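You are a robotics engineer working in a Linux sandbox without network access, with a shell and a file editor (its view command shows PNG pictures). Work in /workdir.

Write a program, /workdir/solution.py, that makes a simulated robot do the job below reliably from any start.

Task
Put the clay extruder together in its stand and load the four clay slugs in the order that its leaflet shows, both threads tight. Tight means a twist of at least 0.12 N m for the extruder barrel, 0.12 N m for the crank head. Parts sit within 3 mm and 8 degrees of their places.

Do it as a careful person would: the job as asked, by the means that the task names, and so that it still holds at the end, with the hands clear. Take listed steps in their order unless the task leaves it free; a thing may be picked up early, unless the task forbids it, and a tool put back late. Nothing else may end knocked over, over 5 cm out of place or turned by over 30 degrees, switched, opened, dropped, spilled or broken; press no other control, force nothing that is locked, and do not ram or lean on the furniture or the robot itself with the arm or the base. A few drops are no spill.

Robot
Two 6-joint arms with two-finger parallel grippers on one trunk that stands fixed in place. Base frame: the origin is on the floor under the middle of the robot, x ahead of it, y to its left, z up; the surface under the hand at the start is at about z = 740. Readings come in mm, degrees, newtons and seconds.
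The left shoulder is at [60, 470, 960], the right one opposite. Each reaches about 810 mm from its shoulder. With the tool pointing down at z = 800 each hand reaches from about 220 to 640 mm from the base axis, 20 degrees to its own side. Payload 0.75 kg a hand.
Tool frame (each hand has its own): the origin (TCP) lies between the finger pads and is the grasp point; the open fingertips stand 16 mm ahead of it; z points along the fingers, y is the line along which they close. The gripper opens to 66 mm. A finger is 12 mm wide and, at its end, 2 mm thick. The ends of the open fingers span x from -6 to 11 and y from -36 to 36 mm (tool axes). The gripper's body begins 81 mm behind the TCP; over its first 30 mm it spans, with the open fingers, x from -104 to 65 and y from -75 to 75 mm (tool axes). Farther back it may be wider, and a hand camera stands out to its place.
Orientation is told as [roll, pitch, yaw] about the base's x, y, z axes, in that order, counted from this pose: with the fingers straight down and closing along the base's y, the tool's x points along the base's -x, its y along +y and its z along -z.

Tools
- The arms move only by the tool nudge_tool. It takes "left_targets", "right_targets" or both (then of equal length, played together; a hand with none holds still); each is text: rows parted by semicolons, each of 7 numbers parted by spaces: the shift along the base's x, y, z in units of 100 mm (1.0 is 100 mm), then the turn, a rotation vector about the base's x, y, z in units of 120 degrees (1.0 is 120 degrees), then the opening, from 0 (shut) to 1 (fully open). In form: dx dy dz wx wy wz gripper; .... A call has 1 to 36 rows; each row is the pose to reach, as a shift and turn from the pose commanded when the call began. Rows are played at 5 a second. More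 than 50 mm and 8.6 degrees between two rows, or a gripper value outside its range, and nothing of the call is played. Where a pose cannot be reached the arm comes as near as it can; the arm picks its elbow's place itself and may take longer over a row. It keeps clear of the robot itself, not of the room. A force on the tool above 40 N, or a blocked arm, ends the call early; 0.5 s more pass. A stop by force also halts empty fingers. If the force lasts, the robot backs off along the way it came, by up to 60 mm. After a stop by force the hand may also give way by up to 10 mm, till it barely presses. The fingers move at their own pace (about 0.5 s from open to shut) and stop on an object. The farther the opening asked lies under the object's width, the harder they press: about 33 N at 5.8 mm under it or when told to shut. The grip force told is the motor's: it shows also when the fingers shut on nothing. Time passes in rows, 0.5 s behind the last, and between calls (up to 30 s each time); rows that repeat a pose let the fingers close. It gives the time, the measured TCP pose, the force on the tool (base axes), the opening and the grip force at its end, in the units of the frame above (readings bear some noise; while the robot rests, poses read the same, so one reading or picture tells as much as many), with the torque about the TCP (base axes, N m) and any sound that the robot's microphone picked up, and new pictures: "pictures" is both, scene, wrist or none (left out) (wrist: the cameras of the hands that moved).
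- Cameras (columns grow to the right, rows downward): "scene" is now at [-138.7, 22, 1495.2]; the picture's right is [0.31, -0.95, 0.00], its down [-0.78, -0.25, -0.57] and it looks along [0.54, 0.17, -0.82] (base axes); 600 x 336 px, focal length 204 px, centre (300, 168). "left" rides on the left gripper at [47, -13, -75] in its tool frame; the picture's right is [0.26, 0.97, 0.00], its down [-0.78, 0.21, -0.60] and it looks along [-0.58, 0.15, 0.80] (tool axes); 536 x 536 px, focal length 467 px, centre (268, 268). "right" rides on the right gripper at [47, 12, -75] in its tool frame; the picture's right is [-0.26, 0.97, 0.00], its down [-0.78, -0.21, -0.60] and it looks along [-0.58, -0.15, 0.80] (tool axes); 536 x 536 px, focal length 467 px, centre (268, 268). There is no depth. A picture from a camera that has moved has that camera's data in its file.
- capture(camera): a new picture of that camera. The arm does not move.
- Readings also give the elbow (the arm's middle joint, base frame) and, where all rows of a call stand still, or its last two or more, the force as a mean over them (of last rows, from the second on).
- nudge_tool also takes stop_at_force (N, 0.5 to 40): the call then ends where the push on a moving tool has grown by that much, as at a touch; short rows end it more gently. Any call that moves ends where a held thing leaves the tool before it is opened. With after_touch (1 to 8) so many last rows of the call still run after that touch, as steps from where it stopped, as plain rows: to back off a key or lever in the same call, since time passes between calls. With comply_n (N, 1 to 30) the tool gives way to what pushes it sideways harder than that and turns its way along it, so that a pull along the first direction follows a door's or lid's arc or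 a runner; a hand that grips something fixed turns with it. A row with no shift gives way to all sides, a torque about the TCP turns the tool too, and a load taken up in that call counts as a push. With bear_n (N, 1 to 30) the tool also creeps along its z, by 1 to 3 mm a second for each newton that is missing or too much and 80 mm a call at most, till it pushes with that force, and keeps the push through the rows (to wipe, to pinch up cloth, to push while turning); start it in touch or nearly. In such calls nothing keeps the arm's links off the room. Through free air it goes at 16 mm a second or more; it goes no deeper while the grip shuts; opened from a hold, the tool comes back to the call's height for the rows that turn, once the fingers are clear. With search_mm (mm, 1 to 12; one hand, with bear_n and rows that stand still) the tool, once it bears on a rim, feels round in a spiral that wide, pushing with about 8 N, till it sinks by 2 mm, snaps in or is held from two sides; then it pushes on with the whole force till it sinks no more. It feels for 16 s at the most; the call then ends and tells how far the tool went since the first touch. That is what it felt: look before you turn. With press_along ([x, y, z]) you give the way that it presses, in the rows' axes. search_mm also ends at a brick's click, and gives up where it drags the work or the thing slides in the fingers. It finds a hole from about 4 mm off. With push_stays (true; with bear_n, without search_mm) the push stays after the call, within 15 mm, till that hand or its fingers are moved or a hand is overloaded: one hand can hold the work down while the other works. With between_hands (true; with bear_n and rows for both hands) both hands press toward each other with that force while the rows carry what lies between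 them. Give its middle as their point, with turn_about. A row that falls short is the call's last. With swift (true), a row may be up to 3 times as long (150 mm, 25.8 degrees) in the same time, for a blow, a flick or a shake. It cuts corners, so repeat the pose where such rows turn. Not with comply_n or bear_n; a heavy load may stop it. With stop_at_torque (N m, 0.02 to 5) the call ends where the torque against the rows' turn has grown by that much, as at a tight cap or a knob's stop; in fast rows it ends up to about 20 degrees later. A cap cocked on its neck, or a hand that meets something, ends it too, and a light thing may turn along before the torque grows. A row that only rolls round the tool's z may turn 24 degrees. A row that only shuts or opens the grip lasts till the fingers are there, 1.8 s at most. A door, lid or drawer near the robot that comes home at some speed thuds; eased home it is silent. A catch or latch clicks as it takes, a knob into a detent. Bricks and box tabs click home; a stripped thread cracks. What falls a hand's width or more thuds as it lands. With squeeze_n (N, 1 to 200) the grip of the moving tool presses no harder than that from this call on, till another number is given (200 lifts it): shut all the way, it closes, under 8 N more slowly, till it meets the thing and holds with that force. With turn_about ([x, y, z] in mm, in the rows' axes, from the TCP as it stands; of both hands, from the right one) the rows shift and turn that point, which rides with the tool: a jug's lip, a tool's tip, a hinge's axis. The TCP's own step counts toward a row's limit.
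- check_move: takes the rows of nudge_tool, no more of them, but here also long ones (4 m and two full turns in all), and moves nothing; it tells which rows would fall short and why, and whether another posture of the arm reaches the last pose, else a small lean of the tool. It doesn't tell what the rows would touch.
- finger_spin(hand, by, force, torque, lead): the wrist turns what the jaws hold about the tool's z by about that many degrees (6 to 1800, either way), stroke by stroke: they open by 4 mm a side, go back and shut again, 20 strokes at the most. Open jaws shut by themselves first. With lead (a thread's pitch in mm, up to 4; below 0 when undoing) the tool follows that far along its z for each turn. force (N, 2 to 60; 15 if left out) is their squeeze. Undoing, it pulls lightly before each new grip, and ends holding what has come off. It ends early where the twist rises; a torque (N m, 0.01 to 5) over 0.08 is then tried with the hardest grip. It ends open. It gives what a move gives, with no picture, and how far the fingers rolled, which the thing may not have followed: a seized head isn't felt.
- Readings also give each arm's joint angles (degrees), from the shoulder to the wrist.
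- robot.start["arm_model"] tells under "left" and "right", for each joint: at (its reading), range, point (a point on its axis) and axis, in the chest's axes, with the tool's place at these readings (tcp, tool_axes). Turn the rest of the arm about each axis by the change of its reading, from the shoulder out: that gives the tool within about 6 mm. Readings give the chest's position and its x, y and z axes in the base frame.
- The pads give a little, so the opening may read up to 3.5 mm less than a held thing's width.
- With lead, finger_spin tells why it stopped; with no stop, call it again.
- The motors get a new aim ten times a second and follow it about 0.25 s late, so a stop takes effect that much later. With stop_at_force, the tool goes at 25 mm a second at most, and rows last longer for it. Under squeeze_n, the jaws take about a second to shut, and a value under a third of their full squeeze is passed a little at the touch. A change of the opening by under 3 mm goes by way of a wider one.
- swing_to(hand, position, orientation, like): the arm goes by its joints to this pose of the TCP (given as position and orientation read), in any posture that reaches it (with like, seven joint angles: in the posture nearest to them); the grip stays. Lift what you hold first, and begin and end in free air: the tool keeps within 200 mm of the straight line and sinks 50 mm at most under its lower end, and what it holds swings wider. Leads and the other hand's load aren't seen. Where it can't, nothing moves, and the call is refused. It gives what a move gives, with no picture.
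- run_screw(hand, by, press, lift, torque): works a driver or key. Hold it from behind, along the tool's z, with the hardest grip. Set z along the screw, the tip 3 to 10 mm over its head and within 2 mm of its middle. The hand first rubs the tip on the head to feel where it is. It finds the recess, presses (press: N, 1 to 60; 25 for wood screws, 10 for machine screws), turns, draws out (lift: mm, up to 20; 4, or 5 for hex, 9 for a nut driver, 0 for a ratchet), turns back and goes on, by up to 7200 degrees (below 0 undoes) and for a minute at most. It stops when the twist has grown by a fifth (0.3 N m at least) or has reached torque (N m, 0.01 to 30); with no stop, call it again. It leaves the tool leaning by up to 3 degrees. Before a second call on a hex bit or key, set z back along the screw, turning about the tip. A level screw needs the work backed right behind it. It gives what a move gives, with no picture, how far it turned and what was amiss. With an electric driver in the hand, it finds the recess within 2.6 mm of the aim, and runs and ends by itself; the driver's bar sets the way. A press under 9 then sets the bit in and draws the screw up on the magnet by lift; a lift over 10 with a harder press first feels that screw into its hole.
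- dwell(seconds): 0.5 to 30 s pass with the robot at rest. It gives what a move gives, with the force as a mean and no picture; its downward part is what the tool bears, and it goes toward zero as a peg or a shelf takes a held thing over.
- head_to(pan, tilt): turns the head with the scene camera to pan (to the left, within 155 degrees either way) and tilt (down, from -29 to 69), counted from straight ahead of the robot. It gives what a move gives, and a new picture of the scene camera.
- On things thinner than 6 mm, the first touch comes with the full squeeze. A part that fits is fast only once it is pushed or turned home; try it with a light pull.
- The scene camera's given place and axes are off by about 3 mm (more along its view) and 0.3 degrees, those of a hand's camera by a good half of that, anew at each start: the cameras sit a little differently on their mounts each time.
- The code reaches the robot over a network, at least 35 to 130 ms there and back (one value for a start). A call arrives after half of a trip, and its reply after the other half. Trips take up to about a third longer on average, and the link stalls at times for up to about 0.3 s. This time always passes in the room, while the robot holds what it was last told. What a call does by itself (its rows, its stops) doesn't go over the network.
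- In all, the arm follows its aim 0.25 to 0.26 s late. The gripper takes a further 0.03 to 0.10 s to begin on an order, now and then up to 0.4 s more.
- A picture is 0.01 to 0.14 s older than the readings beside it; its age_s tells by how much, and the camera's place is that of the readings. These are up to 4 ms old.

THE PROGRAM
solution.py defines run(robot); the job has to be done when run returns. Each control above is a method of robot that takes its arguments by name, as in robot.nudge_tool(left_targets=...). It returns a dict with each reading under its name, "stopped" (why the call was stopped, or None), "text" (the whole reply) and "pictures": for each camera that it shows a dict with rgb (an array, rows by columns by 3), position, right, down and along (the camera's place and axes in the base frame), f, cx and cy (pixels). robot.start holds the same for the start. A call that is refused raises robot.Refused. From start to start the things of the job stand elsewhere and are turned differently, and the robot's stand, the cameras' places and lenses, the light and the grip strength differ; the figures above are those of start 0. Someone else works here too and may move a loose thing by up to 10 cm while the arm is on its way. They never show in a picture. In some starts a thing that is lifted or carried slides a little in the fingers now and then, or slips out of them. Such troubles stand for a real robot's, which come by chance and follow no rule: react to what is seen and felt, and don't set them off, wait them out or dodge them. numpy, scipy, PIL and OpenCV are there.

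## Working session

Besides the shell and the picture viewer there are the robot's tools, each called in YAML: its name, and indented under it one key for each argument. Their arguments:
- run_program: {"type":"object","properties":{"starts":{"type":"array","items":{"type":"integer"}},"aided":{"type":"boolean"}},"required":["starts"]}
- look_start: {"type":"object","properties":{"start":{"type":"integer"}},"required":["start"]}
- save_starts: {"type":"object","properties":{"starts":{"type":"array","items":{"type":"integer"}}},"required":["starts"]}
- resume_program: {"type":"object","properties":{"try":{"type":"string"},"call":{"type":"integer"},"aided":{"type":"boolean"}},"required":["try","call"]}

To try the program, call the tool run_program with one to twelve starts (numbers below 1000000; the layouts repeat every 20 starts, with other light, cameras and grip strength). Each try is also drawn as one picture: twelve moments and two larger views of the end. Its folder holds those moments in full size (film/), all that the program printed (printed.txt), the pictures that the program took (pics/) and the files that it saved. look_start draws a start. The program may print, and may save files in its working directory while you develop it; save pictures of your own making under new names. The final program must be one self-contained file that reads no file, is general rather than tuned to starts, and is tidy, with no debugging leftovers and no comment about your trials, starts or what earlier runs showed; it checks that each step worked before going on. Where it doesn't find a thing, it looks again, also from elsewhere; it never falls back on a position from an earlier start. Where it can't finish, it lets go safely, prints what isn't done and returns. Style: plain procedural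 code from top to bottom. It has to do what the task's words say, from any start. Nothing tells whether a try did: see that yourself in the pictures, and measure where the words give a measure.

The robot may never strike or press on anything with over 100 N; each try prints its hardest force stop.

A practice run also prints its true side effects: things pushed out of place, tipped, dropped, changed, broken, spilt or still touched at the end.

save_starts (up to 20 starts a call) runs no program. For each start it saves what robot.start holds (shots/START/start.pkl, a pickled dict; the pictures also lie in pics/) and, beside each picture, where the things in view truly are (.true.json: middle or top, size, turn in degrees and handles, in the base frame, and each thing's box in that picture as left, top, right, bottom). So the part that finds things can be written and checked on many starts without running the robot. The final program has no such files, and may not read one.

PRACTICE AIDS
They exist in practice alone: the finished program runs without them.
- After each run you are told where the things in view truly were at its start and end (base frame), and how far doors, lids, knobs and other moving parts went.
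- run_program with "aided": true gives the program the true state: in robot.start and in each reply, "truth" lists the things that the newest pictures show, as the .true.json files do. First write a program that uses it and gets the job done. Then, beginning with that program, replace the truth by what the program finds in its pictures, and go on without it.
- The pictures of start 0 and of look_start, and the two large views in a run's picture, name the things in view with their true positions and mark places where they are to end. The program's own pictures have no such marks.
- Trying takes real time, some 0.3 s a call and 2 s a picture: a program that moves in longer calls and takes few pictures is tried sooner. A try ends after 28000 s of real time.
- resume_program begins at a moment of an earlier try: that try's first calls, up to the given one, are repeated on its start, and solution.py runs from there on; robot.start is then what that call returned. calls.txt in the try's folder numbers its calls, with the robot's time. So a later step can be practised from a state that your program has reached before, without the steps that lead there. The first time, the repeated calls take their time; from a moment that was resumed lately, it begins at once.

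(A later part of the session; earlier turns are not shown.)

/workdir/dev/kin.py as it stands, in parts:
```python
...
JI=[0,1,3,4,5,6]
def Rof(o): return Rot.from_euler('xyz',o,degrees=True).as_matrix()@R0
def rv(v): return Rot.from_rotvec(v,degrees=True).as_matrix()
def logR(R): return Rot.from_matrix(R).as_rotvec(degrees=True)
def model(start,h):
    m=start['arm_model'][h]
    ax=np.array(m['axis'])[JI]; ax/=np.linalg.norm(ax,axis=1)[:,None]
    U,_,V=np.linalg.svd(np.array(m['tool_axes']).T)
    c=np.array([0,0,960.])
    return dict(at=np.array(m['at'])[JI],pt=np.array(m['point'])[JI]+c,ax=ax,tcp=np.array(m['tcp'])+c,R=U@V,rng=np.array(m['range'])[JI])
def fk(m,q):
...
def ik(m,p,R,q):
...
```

View /workdir/view/tmp.png

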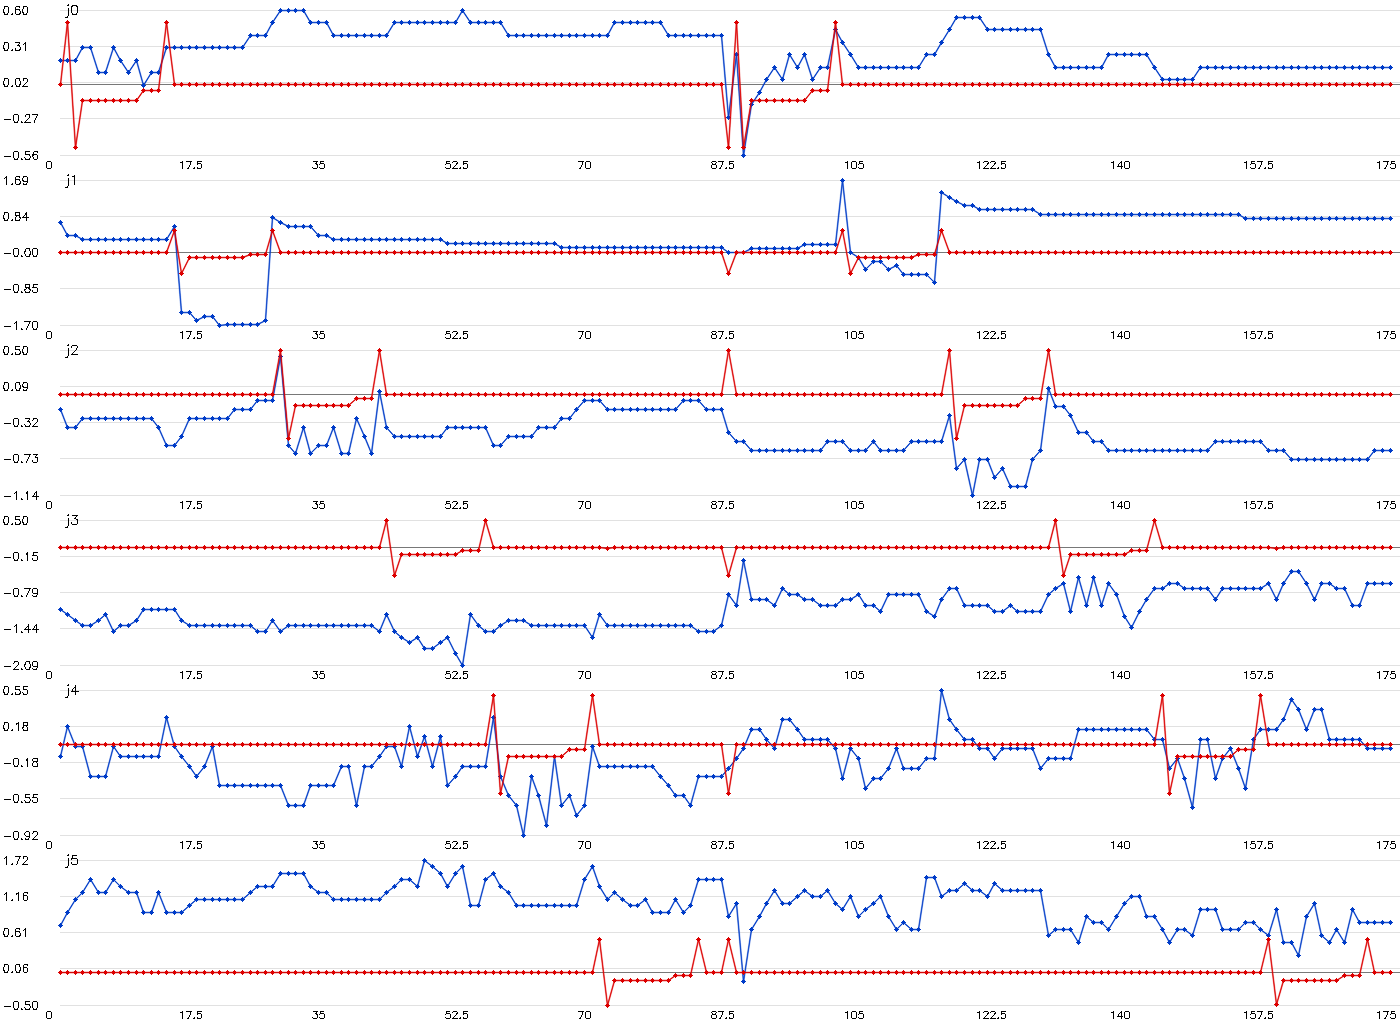

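```bash
cd /workdir; cat > dev/exp2.py <<'E'
def run(robot):
    log=[]
    M={h:model(robot.start,h) for h in ('left','right')}
    cmd={h:[np.array(robot.start[h+'_position']),Rof([0,0,0])] for h in M}
    qc={h:np.array(robot.start[h+'_joint angles'])[JI] for h in M}
    n_=[0]
    def move(h,p,R,g=1,pics='none',hold=2,tag='',**kw):
        p=np.array(p,float)
        q,e=ik(M[h],p,R,qc[h])
        if e>.01 or (q<M[h]['rng'][:,0]+3).any() or (q>M[h]['rng'][:,1]-3).any() or q[2]<25:
            print('skip',tag,p,q.round());return
        d=p-cmd[h][0]; w=logR(R@cmd[h][1].T)
        n=int(max(1,np.ceil(np.linalg.norm(d)/35),np.ceil(np.linalg.norm(w)/8)))
        rows=[list(d*(i+1)/n/100)+list(w*(i+1)/n/120)+[g] for i in range(n)]
        rows+= [rows[-1]]*hold
        r=robot.nudge_tool(**{h+'_targets':';'.join(' '.join('%.6f'%v for v in row) for row in rows)},pictures=pics,**kw)
        n_[0]+=1
        cmd[h]=[p,R];qc[h]=q
        log.append(dict(h=h,tag=tag,qc=q,pc=p,Rc=R,r=r))
        if r['stopped']: print(tag,r['stopped'])
        return r
    def view(h,T,dist,yaw,tilt,tag,g=1):
        R=Rof([0,-tilt,yaw]); s=1 if h=='right' else -1
        c=np.array([47,12*s,-75.]); al=np.array([-.58,-.15*s,.8])
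        p=np.array(T)-R@(c+al*dist)
        return move(h,p,R,g=g,pics='wrist',tag=tag)
    def up(h): move(h,[*cmd[h][0][:2],920],cmd[h][1])
    move('left',[300,330,1000],Rof([0,0,0]))
    S=[375,-65,775]
    for yaw,tilt,d in [(0,0,300),(0,0,220),(0,0,160),(0,15,160),(0,-15,160),(0,-30,160),(40,-25,200),(40,0,200),(40,20,200),(40,35,170),(40,50,170),(80,0,200),(80,-20,170),(120,0,200),(120,-20,170),(150,-30,170),(40,0,260),(-30,0,200),(-30,20,170),(0,-10,140),(0,-10,140)]:
        view('right',S,d,yaw,tilt,'stand')
    up('right')
    for nm,T in (('nozzle',[492,-127,752]),('piston',[490,-177,750]),('die',[311,-198,755])):
        move('right',[T[0]-30,T[1],900],Rof([0,0,20]))
        for yaw,tilt,d in [(20,0,200),(20,0,135),(20,-20,140),(0,15,140),(0,40,150)][:4 if nm=='die' else 5]:
            view('right',T,d,yaw,tilt,nm)
        if nm=='die': view('right',T,150,45,40,nm)
        up('right')
    for g in (1,.75,.5,.25,0): move('right',[350,-250,950],Rof([0,0,0]),g=g,pics='wrist',tag='fingers',hold=4)
    move('right',[300,-350,1000],Rof([0,0,0]))
    for nm,T,ds in (('barrel',[417,118,810],160),('crank',[489,43,790],170),('slug',[298,93,750],140)):
        move('left',[T[0]-30,T[1],920],Rof([0,0,-20]))
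        for yaw,tilt,d in [(-20,0,220),(-20,0,ds),(-20,-20,ds),(-30,20,ds),(-40,45,ds+20)][:4 if nm!='barrel' else 5]:
            view('left',T,d,yaw,tilt,nm)
        up('left')
    for g in (1,.75,.5,.25,0): move('left',[350,150,950],Rof([0,0,0]),g=g,pics='wrist',tag='fingers',hold=4)
    move('left',[300,350,1000],Rof([0,0,0]))
    r=robot.head_to(pan=0,tilt=50);log.append(dict(h='scene',tag='scene',r=r))
    pickle.dump((robot.start,log),open('log.pkl','wb'))
E
cat dev/kin.py dev/exp2.py > solution.py
```

```text
(no output)
```

run_program:
  starts: [11]
  aided: true

```text
start 11: the program ran to its end; ended at 123 s after 71 calls; force stops 4, the hardest at 48 N; side effects: none; picture: runs/005_start11/film.png
truly, at the start (base frame, mm): extruder nozzle middle [492.0, -127.0, 749.0], turned -9.0 degrees; die disc middle [311.0, -198.0, 757.0], turned -105.0 degrees; purple clay slug middle [279.0, 29.0, 747.0], turned 128.0 degrees; pink clay slug middle [298.0, 93.0, 747.0], turned 103.0 degrees; brass piston middle [490.0, -177.0, 748.0], turned -103.0 degrees; extruder barrel middle [417.0, 118.0, 783.0], turned -132.0 degrees; crank head middle [489.0, 43.0, 779.0], turned -140.0 degrees; die rest middle [311.0, -198.0, 747.0], turned -105.0 degrees; extruder stand middle [375.0, -65.0, 765.0], turned -90.0 degrees; label middle [343.0, 273.0, 802.0], turned -90.0 degrees; round yellow stone middle [380.0, -385.0, 745.0], turned -105.0 degrees; oval teal stone middle [315.0, -385.0, 745.0], turned -90.0 degrees; extruder leaflet middle [666.0, -114.0, 873.0], turned -96.0 degrees; label stand middle [345.0, 273.0, 771.0], turned -90.0 degrees; purple teardrop stone middle [348.0, -434.0, 745.0], turned -115.0 degrees; square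 pink stone middle [415.0, -432.0, 745.0], turned -80.0 degrees
truly, at the end (base frame, mm): extruder nozzle middle [492.0, -127.0, 749.0], turned -9.0 degrees; die disc middle [311.0, -198.0, 757.0], turned -105.0 degrees; white clay slug middle [280.0, -107.0, 747.0], turned 89.0 degrees; black clay slug middle [231.0, -101.0, 747.0], turned 128.0 degrees; brass piston middle [490.0, -177.0, 748.0], turned -103.0 degrees; extruder barrel middle [417.0, 118.0, 783.0], turned -132.0 degrees; crank head middle [489.0, 43.0, 779.0], turned -140.0 degrees; label middle [343.0, 273.0, 802.0], turned -90.0 degrees; label stand middle [345.0, 273.0, 771.0], turned -90.0 degrees; pink mailer right inner wall middle [293.0, 363.0, 741.0], turned to -0.0 degrees (shut 90.0, open 0.0); pink mailer right wall top middle [293.0, 394.0, 741.0], turned to -0.0 degrees (shut 90.0, open 0.0); pink mailer right outer wall middle [293.0, 425.0, 741.0], turned to -0.0 degrees (shut 90.0, open 0.0); pink mailer right back ear middle [371.0, 434.0, 741.0], turned to 0.0 degrees (shut 90.0, open 0.0); pink mailer right front ear middle [215.0, 434.0, 741.0], turned to -0.0 degrees (shut 90.0, open 0.0); pink mailer right lid wing middle [453.0, 441.0, 741.0], turned to 0.0 degrees (shut 90.0, open 0.0); pink mailer middle [293.0, 535.0, 741.0], turned -90.0 degrees
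truly, parts that move: pink mailer right inner wall turns from 90 (shut) to 0 (open) degrees: -0 at the start, -0 to -0 on the way, -0 at the end; pink mailer right outer wall turns from 90 (shut) to 0 (open) degrees: -0 at the start, -0 to -0 on the way, -0 at the end; pink mailer right back ear turns from 90 (shut) to 0 (open) degrees: 0 at the start, 0 to 0 on the way, 0 at the end; pink mailer right front ear turns from 90 (shut) to 0 (open) degrees: -0 at the start, -0 to -0 on the way, -0 at the end; pink mailer right lid wing turns from 90 (shut) to 0 (open) degrees: 0 at the start, 0 to 0 on the way, 0 at the end; pink mailer right wall top turns from 90 (shut) to 0 (open) degrees: -0 at the start, -0 to -0 on the way, -0 at the end
skip stand [ 345.29173619 -129.82606776  860.        ] [  50.   25.   94. -180.  -61.  150.]
stand stopped in row 9 (right hand): the force on the tool passed its limit at 40 N (the readings are from after the stop); the commanded pose is now the measured one
nozzle stopped in row 2 (right hand): the force on the tool passed its limit at 48 N (the readings are from after the stop); the commanded pose is now the measured one
skip nozzle [ 470.61402951 -125.20625674  798.46571587] [ 38.  69.  25.   6. 105.  18.]
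nozzle stopped in row 5 (right hand): the force on the tool passed its limit at 40 N (the readings are from after the stop); the commanded pose is now the measured one
nozzle stopped in row 6 (right hand): the force on the tool passed its limit at 40 N (the readings are from after the stop); the commanded pose is now the measured one
skip die [ 261.45499349 -232.69576411  763.76049555] [  53.   22.  155. -171.   37.  179.]
skip  [459.  43. 920.] [ 47.  63.  11.   0. 105.  27.]
skip crank [458.42380353  39.76242546 864.96948926] [ 44.  67.  19.   8. 112.  26.]
```

```bash
cd /workdir; cat > dev/show.py <<'E'
import sys,pickle,numpy as np
from PIL import Image, ImageDraw
st,log=pickle.load(open(sys.argv[1],'rb'))
idx=[int(a) for a in sys.argv[4:]]; cols=int(sys.argv[2]); size=int(sys.argv[3])
W=Image.new('RGB',(cols*size,((len(idx)+cols-1)//cols)*size))
for k,i in enumerate(idx):
    l=log[i];im=Image.fromarray(l['r']['pictures'][l['h']]['rgb']).rotate(180).resize((size,size),Image.LANCZOS)
    ImageDraw.Draw(im).text((3,3),'%d %s'%(i,l['tag']),fill=(255,255,0));W.paste(im,((k%cols)*size,(k//cols)*size))
W.save('view/tmp.png')
E
python3 -c "
import pickle,numpy as np
st,log=pickle.load(open('runs/005_start11/log.pkl','rb'))
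for i,l in enumerate(log[:-1]):
    r=l['r'];h=l['h']
    if r['stopped'] or i in range(18,32): print(i,l['tag'],l['pc'].round(),r[h+'_position'],r[h+'_orientation'],r[h+'_force'],r[h+'_joint angles'],bool(r['stopped']))
print([(i,l['tag']) for i,l in enumerate(log) if l['r']['pictures']])
"; python3 dev/show.py runs/005_start11/log.pkl 4 450 1 2 3 4 5 6 8 10 11 12 14 15
```

```text
17 stand [324. -15. 860.] [320.8, 20.1, 780.5] [-31.6, -24.3, 23.6] [-4.2, -13.4, 2.5] [74.5, 64.5, 0.0, 44.9, -37.2, 85.3, 66.0] True
18 stand [322. -19. 815.] [317.5, 20.2, 778.8] [-40.5, -31.2, 28.2] [-6.1, -5.8, 18.1] [77.4, 68.5, 0.0, 42.2, -46.2, 89.5, 70.0] False
19 stand [348. -56. 817.] [326.9, -5.7, 766.5] [-14.2, -12.7, 48.8] [-4.2, 21.1, 5.6] [66.5, 46.4, 0.0, 77.8, -22.8, 50.4, 33.0] False
20 stand [348. -56. 817.] [326.9, -5.7, 766.5] [-14.2, -12.7, 48.9] [-5.2, 19.8, 6.2] [66.5, 46.4, 0.0, 77.8, -22.7, 50.4, 32.9] False
21  [348. -56. 920.] [341.3, -25.0, 843.3] [-15.9, -9.1, 48.3] [0.0, -0.4, -7.9] [64.4, 39.0, 0.0, 75.2, -20.0, 63.1, 26.0] False
22  [ 462. -127.  900.] [459.7, -96.5, 828.2] [-21.7, -16.5, 69.6] [9.6, 11.3, -4.7] [48.3, 34.6, 0.0, 89.2, -25.2, 35.8, -0.3] False
23 nozzle [ 421. -134.  837.] [435.1, -101.6, 802.4] [-23.5, -20.4, 68.5] [8.6, -1.1, 17.0] [50.6, 33.7, 0.0, 98.8, -39.1, 26.5, 18.5] False
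24 nozzle [ 460. -130.  785.] [436.9, -100.8, 803.8] [-24.6, -19.6, 71.0] [1.8, 3.8, 6.5] [50.6, 33.7, 0.0, 98.5, -39.4, 26.5, 16.3] True
25 nozzle [ 449. -118.  779.] [436.7, -96.9, 813.3] [-35.7, -27.0, 59.2] [8.7, 10.0, -0.1] [57.1, 36.1, 0.0, 98.1, -66.6, 38.4, 58.8] True
26 nozzle [ 432. -116.  761.] [422.2, -89.9, 832.7] [-64.0, -37.9, 75.4] [-3.9, -3.2, 2.9] [64.9, 40.8, 0.0, 104.4, -100.4, 58.1, 94.0] True
27  [ 432. -116.  920.] [424.7, -86.3, 973.8] [-62.8, -36.5, 74.8] [0.6, 0.6, -7.8] [64.7, 22.4, 0.0, 101.5, -85.2, 56.2, 66.9] False
28  [ 460. -177.  900.] [449.7, -148.0, 966.9] [-21.1, -19.9, 72.9] [-6.9, -5.6, -5.1] [43.1, 13.8, 0.0, 94.7, -12.7, 44.9, -19.1] False
29 piston [ 419. -184.  835.] [410.2, -155.1, 900.1] [-21.0, -19.4, 72.6] [9.2, 9.4, -0.9] [46.5, 13.8, 0.0, 108.6, -20.0, 32.9, -8.0] False
30 piston [ 458. -180.  783.] [446.1, -150.9, 859.1] [-21.2, -20.2, 72.7] [-9.5, -7.6, 4.3] [43.1, 22.3, 0.0, 104.8, -20.4, 26.7, -9.6] False
31 piston [ 469. -175.  796.] [456.8, -145.9, 869.6] [-5.5, -7.9, 68.9] [-13.2, -9.4, -0.7] [39.6, 30.8, 0.0, 83.0, -1.2, 56.7, -28.4] False
[(1, 'stand'), (2, 'stand'), (3, 'stand'), (4, 'stand'), (5, 'stand'), (6, 'stand'), (7, 'stand'), (8, 'stand'), (9, 'stand'), (10, 'stand'), (11, 'stand'), (12, 'stand'), (13, 'stand'), (14, 'stand'), (15, 'stand'), (16, 'stand'), (17, 'stand'), (18, 'stand'), (19, 'stand'), (20, 'stand'), (23, 'nozzle'), (24, 'nozzle'), (25, 'nozzle'), (26, 'nozzle'), (29, 'piston'), (30, 'piston'), (31, 'piston'), (32, 'piston'), (33, 'piston'), (36, 'die'), (37, 'die'), (38, 'die'), (39, 'die'), (41, 'fingers'), (42, 'fingers'), (43, 'fingers'), (44, 'fingers'), (45, 'fingers'), (48, 'barrel'), (49, 'barrel'), (50, 'barrel'), (51, 'barrel'), (52, 'barrel'), (54, 'crank'), (55, 'crank'), (56,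 'crank'), (59, 'slug'), (60, 'slug'), (61, 'slug'), (62, 'slug'), (64, 'fingers'), (65, 'fingers'), (66, 'fingers'), (67, 'fingers'), (68, 'fingers'), (70, 'scene')]
```

View /workdir/view/tmp.png

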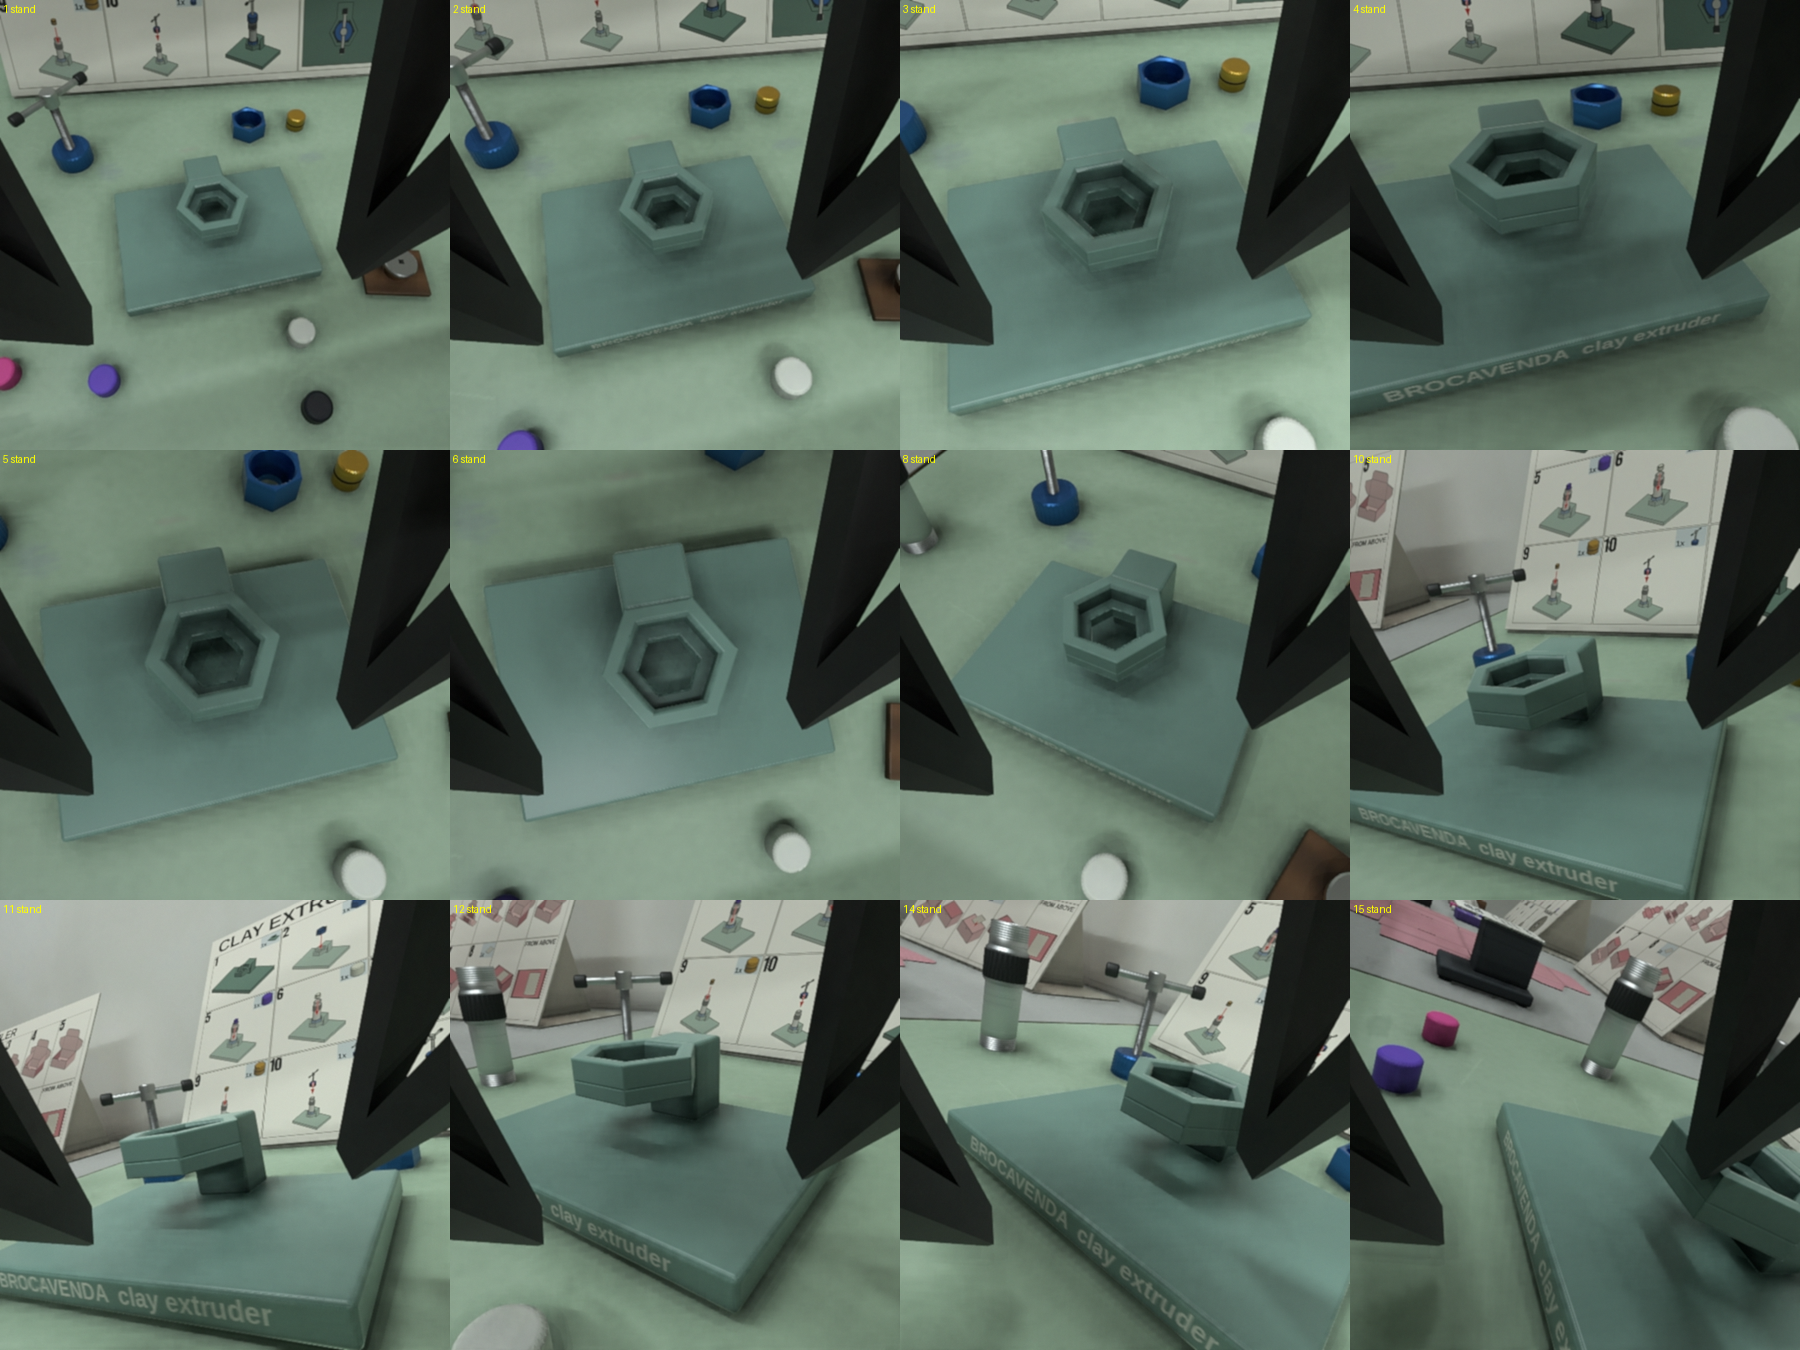

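```bash
cd /workdir; python3 -c "
import pickle,numpy as np
st,log=pickle.load(open('runs/005_start11/log.pkl','rb'))
for i,l in enumerate(log[:-1]):
    r=l['r'];h=l['h']
    if i in range(9,14): print(i,l['tag'],l['pc'].round(),l['qc'].round(),r[h+'_position'],r[h+'_orientation'],r[h+'_joint angles'],[k for k in r if k not in st])
print([x for x in log[11]['r']['text'].split('\n') if not x.startswith(('left','right_','chest','head','clock'))])
"; python3 dev/show.py runs/005_start11/log.pkl 4 450 49 50 51 52 55 56 60 62 64 66 67 68
```

```text
9 stand [ 291. -112.  831.] [ 60.  18. 117. -15.  28.  32.] [290.9, -116.2, 824.2] [-0.5, -18.2, 40.3] [59.9, 18.4, 0.0, 116.5, -13.6, 28.8, 30.7] ['left_mean force', 'right_mean force', "right joints allow a turn about the tool's z of"]
10 stand [ 307. -104.  795.] [ 61.  23. 125. -94.  12. 111.] [307.2, -106.4, 809.3] [0.2, -33.4, 39.4] [61.0, 20.5, 0.0, 123.9, -70.9, 12.2, 88.7] ['right hand out of reach, approached as far as the arm can', "right joints allow a turn about the tool's z of"]
11 stand [ 305. -106.  775.] [  64.   30.  132. -146.   34.  167.] [303.8, -108.0, 787.5] [0.3, -48.2, 39.9] [63.8, 26.8, 0.0, 132.2, -143.4, 29.9, 163.6] ['left_mean force', 'right_mean force', "right joints allow a turn about the tool's z of"]
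12 stand [357. -90. 850.] [ 55.  46.  61.  -8.  91. -24.] [308.3, -113.9, 784.9] [-5.6, -30.6, 51.8] [59.4, 23.8, 0.0, 124.0, -75.6, 9.7, 82.0] ['right hand out of reach, approached as far as the arm can', "right joints allow a turn about the tool's z of"]
13 stand [ 394. -134.  860.] [ 45.  30.  85.  -0.  65. -75.] [315.5, -113.3, 790.2] [-3.0, -32.8, 54.6] [56.1, 23.1, 0.0, 125.0, -102.4, 3.9, 103.7] ['right hand out of reach, approached as far as the arm can', "right joints allow a turn about the tool's z of"]
["right joints allow a turn about the tool's z of: [10.0, -80.0]"]
```

View /workdir/view/tmp.png

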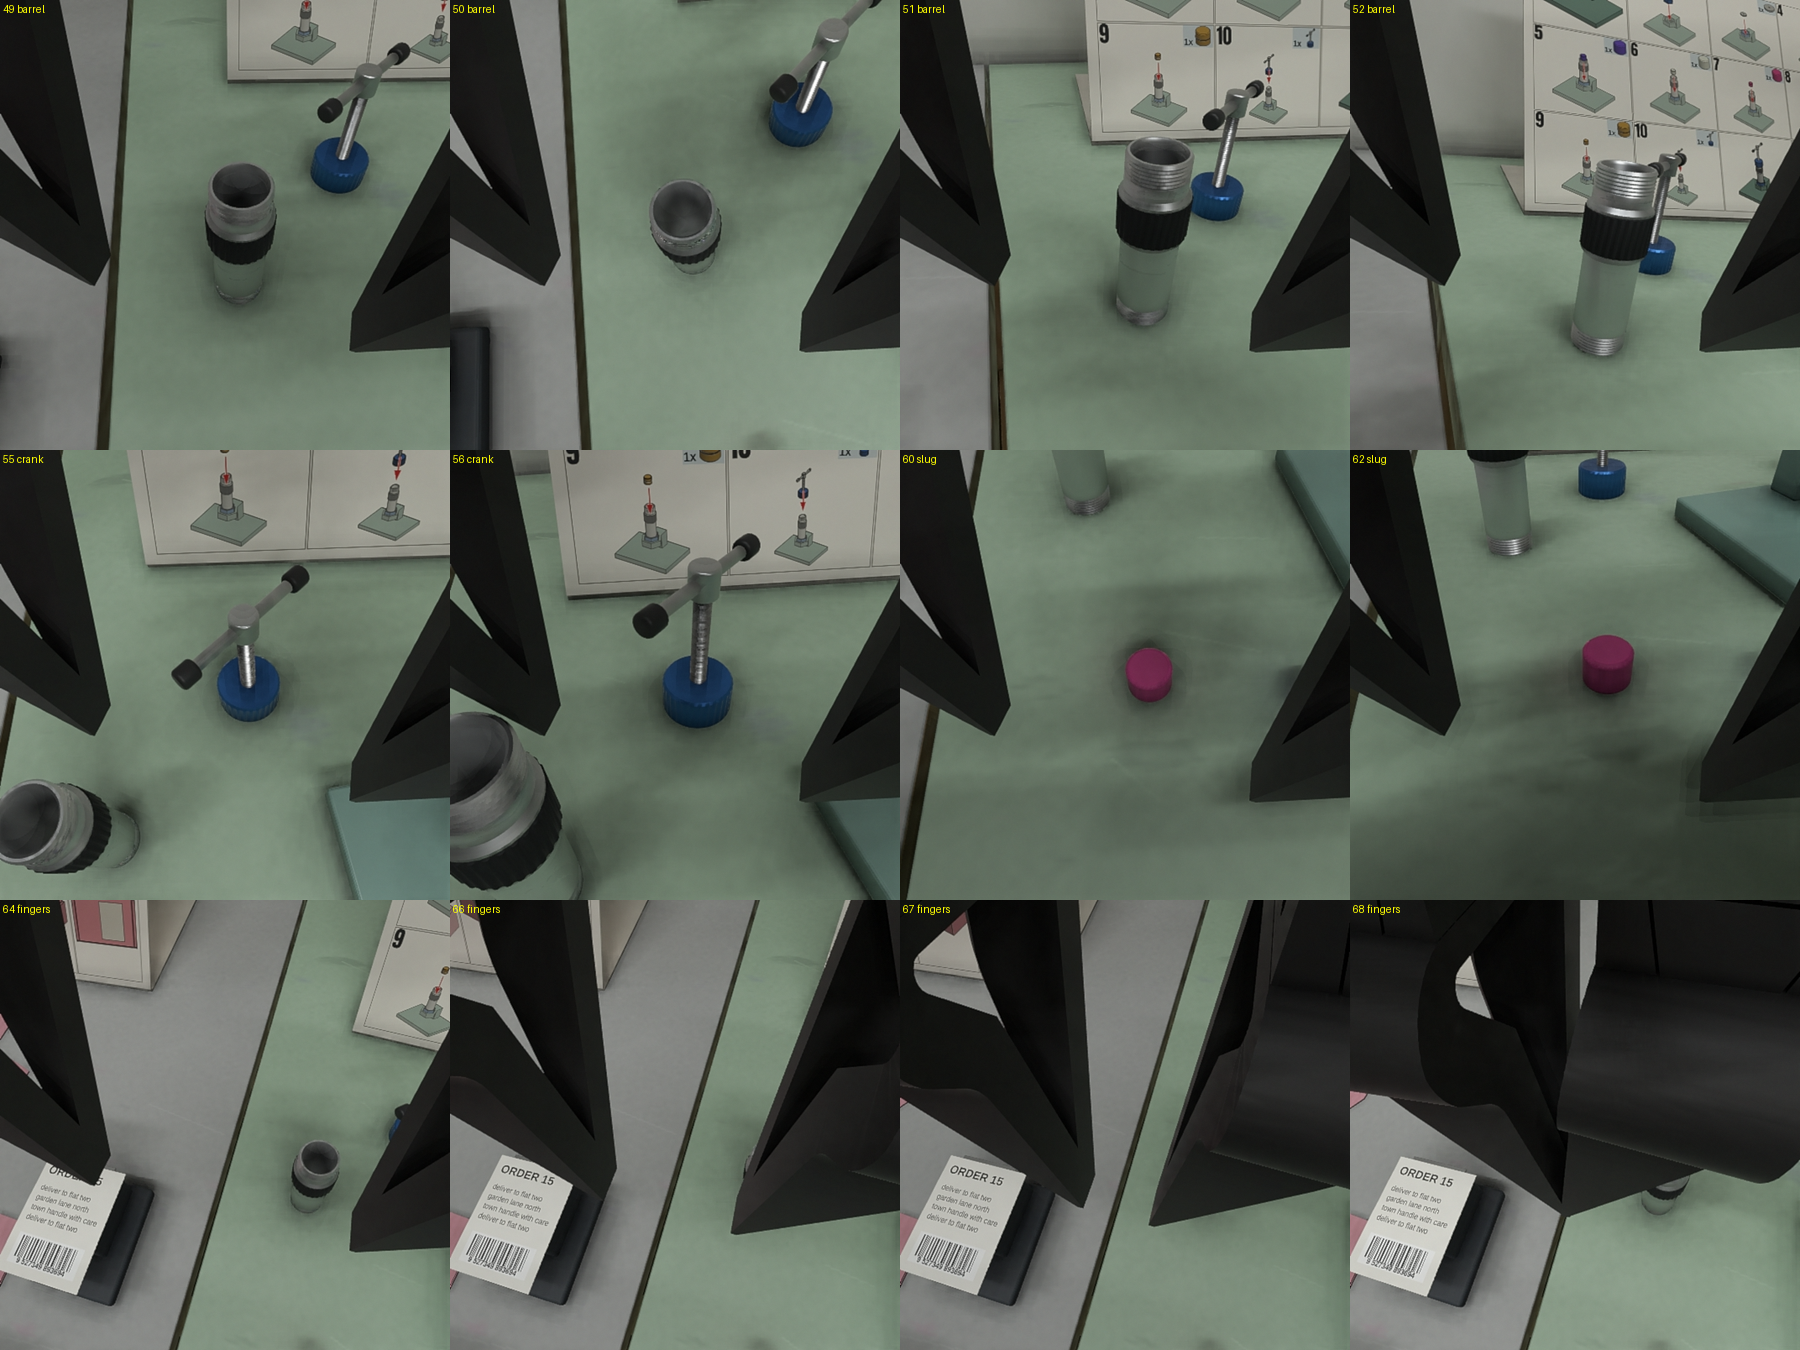

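```bash
cd /workdir; cat >> dev/kin.py <<'E'

def ik2(m,h,p,R):
    """closed form, elbow up, wrist not flipped"""
    S=m['pt'][1];L1=np.linalg.norm(m['pt'][2]-S);L2=np.linalg.norm(m['pt'][4]-m['pt'][2]);L3=np.linalg.norm(m['tcp']-m['pt'][4])
    s=1 if h=='right' else -1
    w=p-L3*R[:,2]-S;d=np.linalg.norm(w)
    if d>L1+L2-.5: return None
    az=np.degrees(np.arctan2(w[1],w[0]));el=np.degrees(np.arcsin(w[2]/d))
    a=np.degrees(np.arccos((L1**2+d*d-L2**2)/(2*L1*d)));b=np.degrees(np.arccos((L2**2+d*d-L1**2)/(2*L2*d)))
    q=np.array([s*az,78.7-el-a,11.3+a+b,0,0,0])
    F=rv([0,0,az])@rv([0,b-el,0])
    z=F.T@R[:,2]
    q[4]=np.degrees(np.arccos(z[0]));q[3]=s*np.degrees(np.arctan2(z[1],-z[2]))
    _,RR,J=fk(m,q)
    q[5]=logR(R@RR.T)@J[3:,5]
    return q
E
cat > dev/t.py <<'E'
import sys; sys.path.insert(0,'dev')
from kin import *
st,log=pickle.load(open('runs/005_start11/log.pkl','rb'))
for l in log[1:-1:5]:
    h=l['h'];r=l['r'];m=model(st,h)
    print(ik2(m,h,np.array(r[h+'_position']),Rof(r[h+'_orientation'])).round(1),np.array(r[h+'_joint angles'])[JI])
E
python3 dev/t.py
cat > dev/exp3.py <<'E'
def run(robot):
    log=[]
    M={h:model(robot.start,h) for h in ('left','right')}
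    cmd={h:[np.array(robot.start[h+'_position']),Rof([0,0,0])] for h in M}
    def play(h,poses,g=1,pics='none',tag='',**kw):
        rows=[list((p-cmd[h][0])/100)+list(logR(R@cmd[h][1].T)/120)+[g] for p,R in poses]
        r=robot.nudge_tool(**{h+'_targets':';'.join(' '.join('%.6f'%v for v in row) for row in rows)},pictures=pics,**kw)
        cmd[h]=list(poses[-1])
        log.append(dict(h=h,tag=tag,pc=cmd[h][0],Rc=cmd[h][1],r=r))
        if r['stopped']: print(tag,r['stopped'])
        return r
    def move(h,p,R,g=1,pics='none',hold=2,tag='',**kw):
        p=np.array(p,float)
        q=ik2(M[h],h,p,R)
        if q is None or (q<M[h]['rng'][:,0]+3).any() or (q>M[h]['rng'][:,1]-3).any() or q[2]<25 or q[4]<22 or abs(q[3])>80:
            print('skip',tag,p,q);return
        d=p-cmd[h][0]; w=logR(R@cmd[h][1].T)
        n=int(max(1,np.ceil(np.linalg.norm(d)/35),np.ceil(np.linalg.norm(w)/8)))
        poses=[(cmd[h][0]+d*(i+1)/n,rv(w*(i+1)/n)@cmd[h][1]) for i in range(n)]
        return play(h,poses+poses[-1:]*hold,g,pics,tag,**kw)
    def view(h,T,dist,yaw,tilt,tag,g=1,roll=0):
        R=Rof([roll,-tilt,yaw]); s=1 if h=='right' else -1
        c=np.array([47,12*s,-75.]); al=np.array([-.58,-.15*s,.8])
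        p=np.array(T)-R@(c+al*dist)
        return move(h,p,R,g=g,pics='wrist',tag=tag)
    def up(h): move(h,[*cmd[h][0][:2],900],cmd[h][1])
    move('left',[300,330,1000],Rof([0,0,0]))
    S=[425,-15,775];h='right'
    for yaw,tilt,d in [(0,0,300),(0,0,220),(0,0,160),(0,15,160),(0,-10,160),(40,-10,200),(40,0,200),(40,20,200),(40,35,170),(50,45,170),(50,10,200),(80,0,200),(110,0,200),(40,0,260),(-20,0,200),(0,25,170),(20,10,140)]:
        view(h,S,d,yaw,tilt,'stand')
    P=np.array([415,-25,830.]);R=Rof([0,-12,40])
    move(h,P,R,pics='wrist',tag='base')
    for i in range(6): move(h,P,R,tag='zero',hold=0)
    for i in range(4):
        r=robot.dwell(seconds=.5);log.append(dict(h=h,tag='dwell',pc=cmd[h][0],Rc=cmd[h][1],r=r))
    for i in range(8):
        play(h,[(P+[0,0,z],R) for z in (20,20,15,10,5,0,0)],tag='updown',pics='wrist')
    for i in range(8):
        play(h,[(P+[z/2,-z/2,z],R) for z in (20,20,12,6,3,0,0)],tag='diag',pics='wrist' if i<3 else 'none')
    for i in range(12):
        play(h,[(P+[0,0,-i-1],R)],tag='step',pics='wrist' if i%3==2 else 'none')
    for i in range(16):
        play(h,[(P+[0,0,-12+i+1],R)],tag='stepup',pics='wrist' if i%4==3 else 'none')
    up(h)
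    for nm,T in (('nozzle',[539,13,752]),('die',[497,-235,755])):
        move(h,[T[0]-60,T[1]-40,900],Rof([0,-15,20]))
        for yaw,tilt,d in [(20,15,200),(20,15,135),(20,0,140),(20,30,140),(20,45,150)]:
            view(h,T,d,yaw,tilt,nm)
        up(h)
    for yaw,tilt,d in [(20,15,220),(20,15,160),(20,0,160),(20,30,160),(20,45,180)]:
        view(h,[552,-161,800],d,yaw,tilt,'barrel')
    up(h)
    for g in (1,.75,.5,.25,0): move(h,[450,-150,960],Rof([0,-30,0]),g=g,pics='wrist',tag='fingers',hold=4)
    move(h,[300,-350,1000],Rof([0,0,0]))
    r=robot.head_to(pan=0,tilt=50);log.append(dict(h='scene',tag='scene',r=r))
    pickle.dump((robot.start,log),open('log.pkl','wb'))
E
cat dev/kin.py dev/exp3.py > solution.py
```

```text
[66.7 25.5 76.7 -0.3 78.7 66.6] [66.7 25.6 76.6 -0.2 78.7 66.6]
[46.2 56.4 44.9 21.2 99.9 46. ] [46.2 56.5 44.8 21.2 99.9 46. ]
[  63.9   26.8  132.3 -143.3   29.9  163.6] [  63.8   26.8  132.2 -143.4   29.9  163.6]
[ 71.8  29.  115.4 -72.9  28.3  62.3] [ 71.8  29.  115.4 -72.8  28.2  62.2]
[ 64.4  38.9  75.2 -20.   63.1  26. ] [ 64.4  39.   75.2 -20.   63.1  26. ]
[  64.9   40.7  104.5 -100.5   58.1   94.1] [  64.9   40.8  104.4 -100.4   58.1   94. ]
[ 39.6  30.7  83.1  -1.1  56.7 -28.4] [ 39.6  30.8  83.   -1.2  56.7 -28.4]
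[ 71.8  -7.7 132.5 -35.2  39.2  27.5] [ 71.8  -7.7 132.5 -35.2  39.3  27.5]
[ 53.3  -8.7 113.2 -26.1  59.1  14.4] [ 53.3  -8.6 113.1 -26.1  59.2  14.4]
[ 47.2 -30.4 120.6 -21.1  68.9   2.2] [ 47.2 -30.3 120.5 -21.1  68.9   2.2]
[ 50.8  20.5 110.8 -12.3  33.2  30.2] [ 50.8  20.6 110.6 -12.2  33.3  30. ]
[50.3 40.9 73.4 -5.9 58.5 26.3] [50.3 41.  73.3 -5.8 58.6 26.3]
[54.3 44.7 73.3 14.3 87.7 33.1] [54.3 44.8 73.2 14.3 87.7 33.1]
[46.3 21.4 78.2  5.2 88.1 48.3] [46.2 21.5 78.1  5.2 88.2 48.3]
```

run_program:
  starts: [0]
  aided: true

```text
start 0: the program ran to its end; ended at 135 s after 94 calls; force stops 1, the hardest at 40 N; side effects: none; picture: runs/006_start0/film.png
truly, at the start (base frame, mm): extruder nozzle middle [539.0, 13.0, 749.0], turned 169.0 degrees; die disc middle [497.0, -235.0, 757.0], turned -88.0 degrees; purple clay slug middle [379.0, -153.0, 747.0], turned -7.0 degrees; white clay slug middle [370.0, 121.0, 747.0], turned -46.0 degrees; black clay slug middle [413.0, 156.0, 747.0], turned -100.0 degrees; extruder barrel middle [552.0, -161.0, 783.0], turned -97.0 degrees; crank head middle [485.0, 137.0, 779.0], turned 54.0 degrees; extruder stand middle [425.0, -15.0, 765.0], turned -90.0 degrees; label middle [393.0, 323.0, 802.0], turned -90.0 degrees; die rest middle [497.0, -235.0, 747.0], turned -88.0 degrees; oval teal stone middle [365.0, -335.0, 745.0], turned -90.0 degrees; label stand middle [395.0, 323.0, 771.0], turned -90.0 degrees; small daisy stone middle [330.0, -382.0, 745.0], turned -70.0 degrees; purple teardrop stone middle [398.0, -384.0, 745.0], turned -115.0 degrees; pink mailer right inner wall middle [343.0, 413.0, 741.0], turned to -0.0 degrees (shut 90.0, open 0.0); extruder leaflet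 middle [696.0, 1.0, 873.0], turned -93.0 degrees
truly, at the end (base frame, mm): extruder nozzle middle [539.0, 13.0, 749.0], turned 169.0 degrees; die disc middle [497.0, -235.0, 757.0], turned -88.0 degrees; white clay slug middle [370.0, 121.0, 747.0], turned -46.0 degrees; black clay slug middle [413.0, 156.0, 747.0], turned -100.0 degrees; extruder barrel middle [552.0, -161.0, 783.0], turned -97.0 degrees; crank head middle [485.0, 137.0, 779.0], turned 54.0 degrees; label middle [393.0, 323.0, 802.0], turned -90.0 degrees; label stand middle [395.0, 323.0, 771.0], turned -90.0 degrees; pink mailer right inner wall middle [343.0, 413.0, 741.0], turned to -0.0 degrees (shut 90.0, open 0.0); pink mailer right outer wall middle [343.0, 475.0, 741.0], turned to -0.0 degrees (shut 90.0, open 0.0); pink mailer right front ear middle [265.0, 484.0, 741.0], turned to -0.0 degrees (shut 90.0, open 0.0); small daisy stone middle [330.0, -382.0, 745.0], turned -70.0 degrees; pink mailer right back ear middle [421.0, 484.0, 741.0], turned to 0.0 degrees (shut 90.0, open 0.0); oval teal stone middle [365.0, -335.0, 745.0], turned -90.0 degrees; purple teardrop stone middle [398.0, -384.0, 745.0], turned -115.0 degrees; round yellow stone middle [430.0, -335.0, 745.0], turned -105.0 degrees
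truly, parts that move: pink mailer right inner wall turns from 90 (shut) to 0 (open) degrees: -0 at the start, -0 to -0 on the way, -0 at the end; pink mailer right outer wall turns from 90 (shut) to 0 (open) degrees: -0 at the start, -0 to -0 on the way, -0 at the end; pink mailer right front ear turns from 90 (shut) to 0 (open) degrees: -0 at the start, -0 to -0 on the way, -0 at the end; pink mailer right back ear turns from 90 (shut) to 0 (open) degrees: 0 at the start, 0 to 0 on the way, 0 at the end; pink mailer front wall turns from 90 (shut) to 0 (open) degrees: 0 at the start, 0 to 0 on the way, 0 at the end; pink mailer right lid wing turns from 90 (shut) to 0 (open) degrees: 0 at the start, 0 to 0 on the way, 0 at the end; pink mailer right wall top turns from 90 (shut) to 0 (open) degrees: -0 at the start, -0 to -0 on the way, -0 at the end
skip stand [357.14052515 -54.31786192 795.37173059] [ 58.52686529  30.91948647 108.40734247 -56.3324342   12.64937295
  70.9823724 ]
skip stand [363.47950683 -67.31499709 781.64680374] [  54.16141643   32.33125041  117.17369228 -168.34935484   14.71979965
  171.61823976]
skip nozzle [499.74221585   7.49080173 775.77451616] [49.61169484 73.14607044 20.85107603 -7.68382888 73.03425025 30.9764112 ]
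skip nozzle [503.78433108   9.76014469 789.        ] None
nozzle stopped in row 3 (right hand): the force on the tool passed its limit at 40 N (the readings are from after the stop); the commanded pose is now the measured one
skip die [ 448.70562452 -243.0001152   769.94293994] [ 33.18497011  27.85389353 120.0926623  -67.60176913   7.08570086
  78.86810694]
skip die [ 436.92943142 -245.69003231  758.53553391] [  35.77986367   31.39921731  130.41602714 -155.69585791   27.8529767
  169.48401429]
skip barrel [ 462.88157157 -177.47378869  808.20243866] [  42.11202187   28.06371554  117.36860296 -117.44734465   17.45338965
  134.54666828]
```

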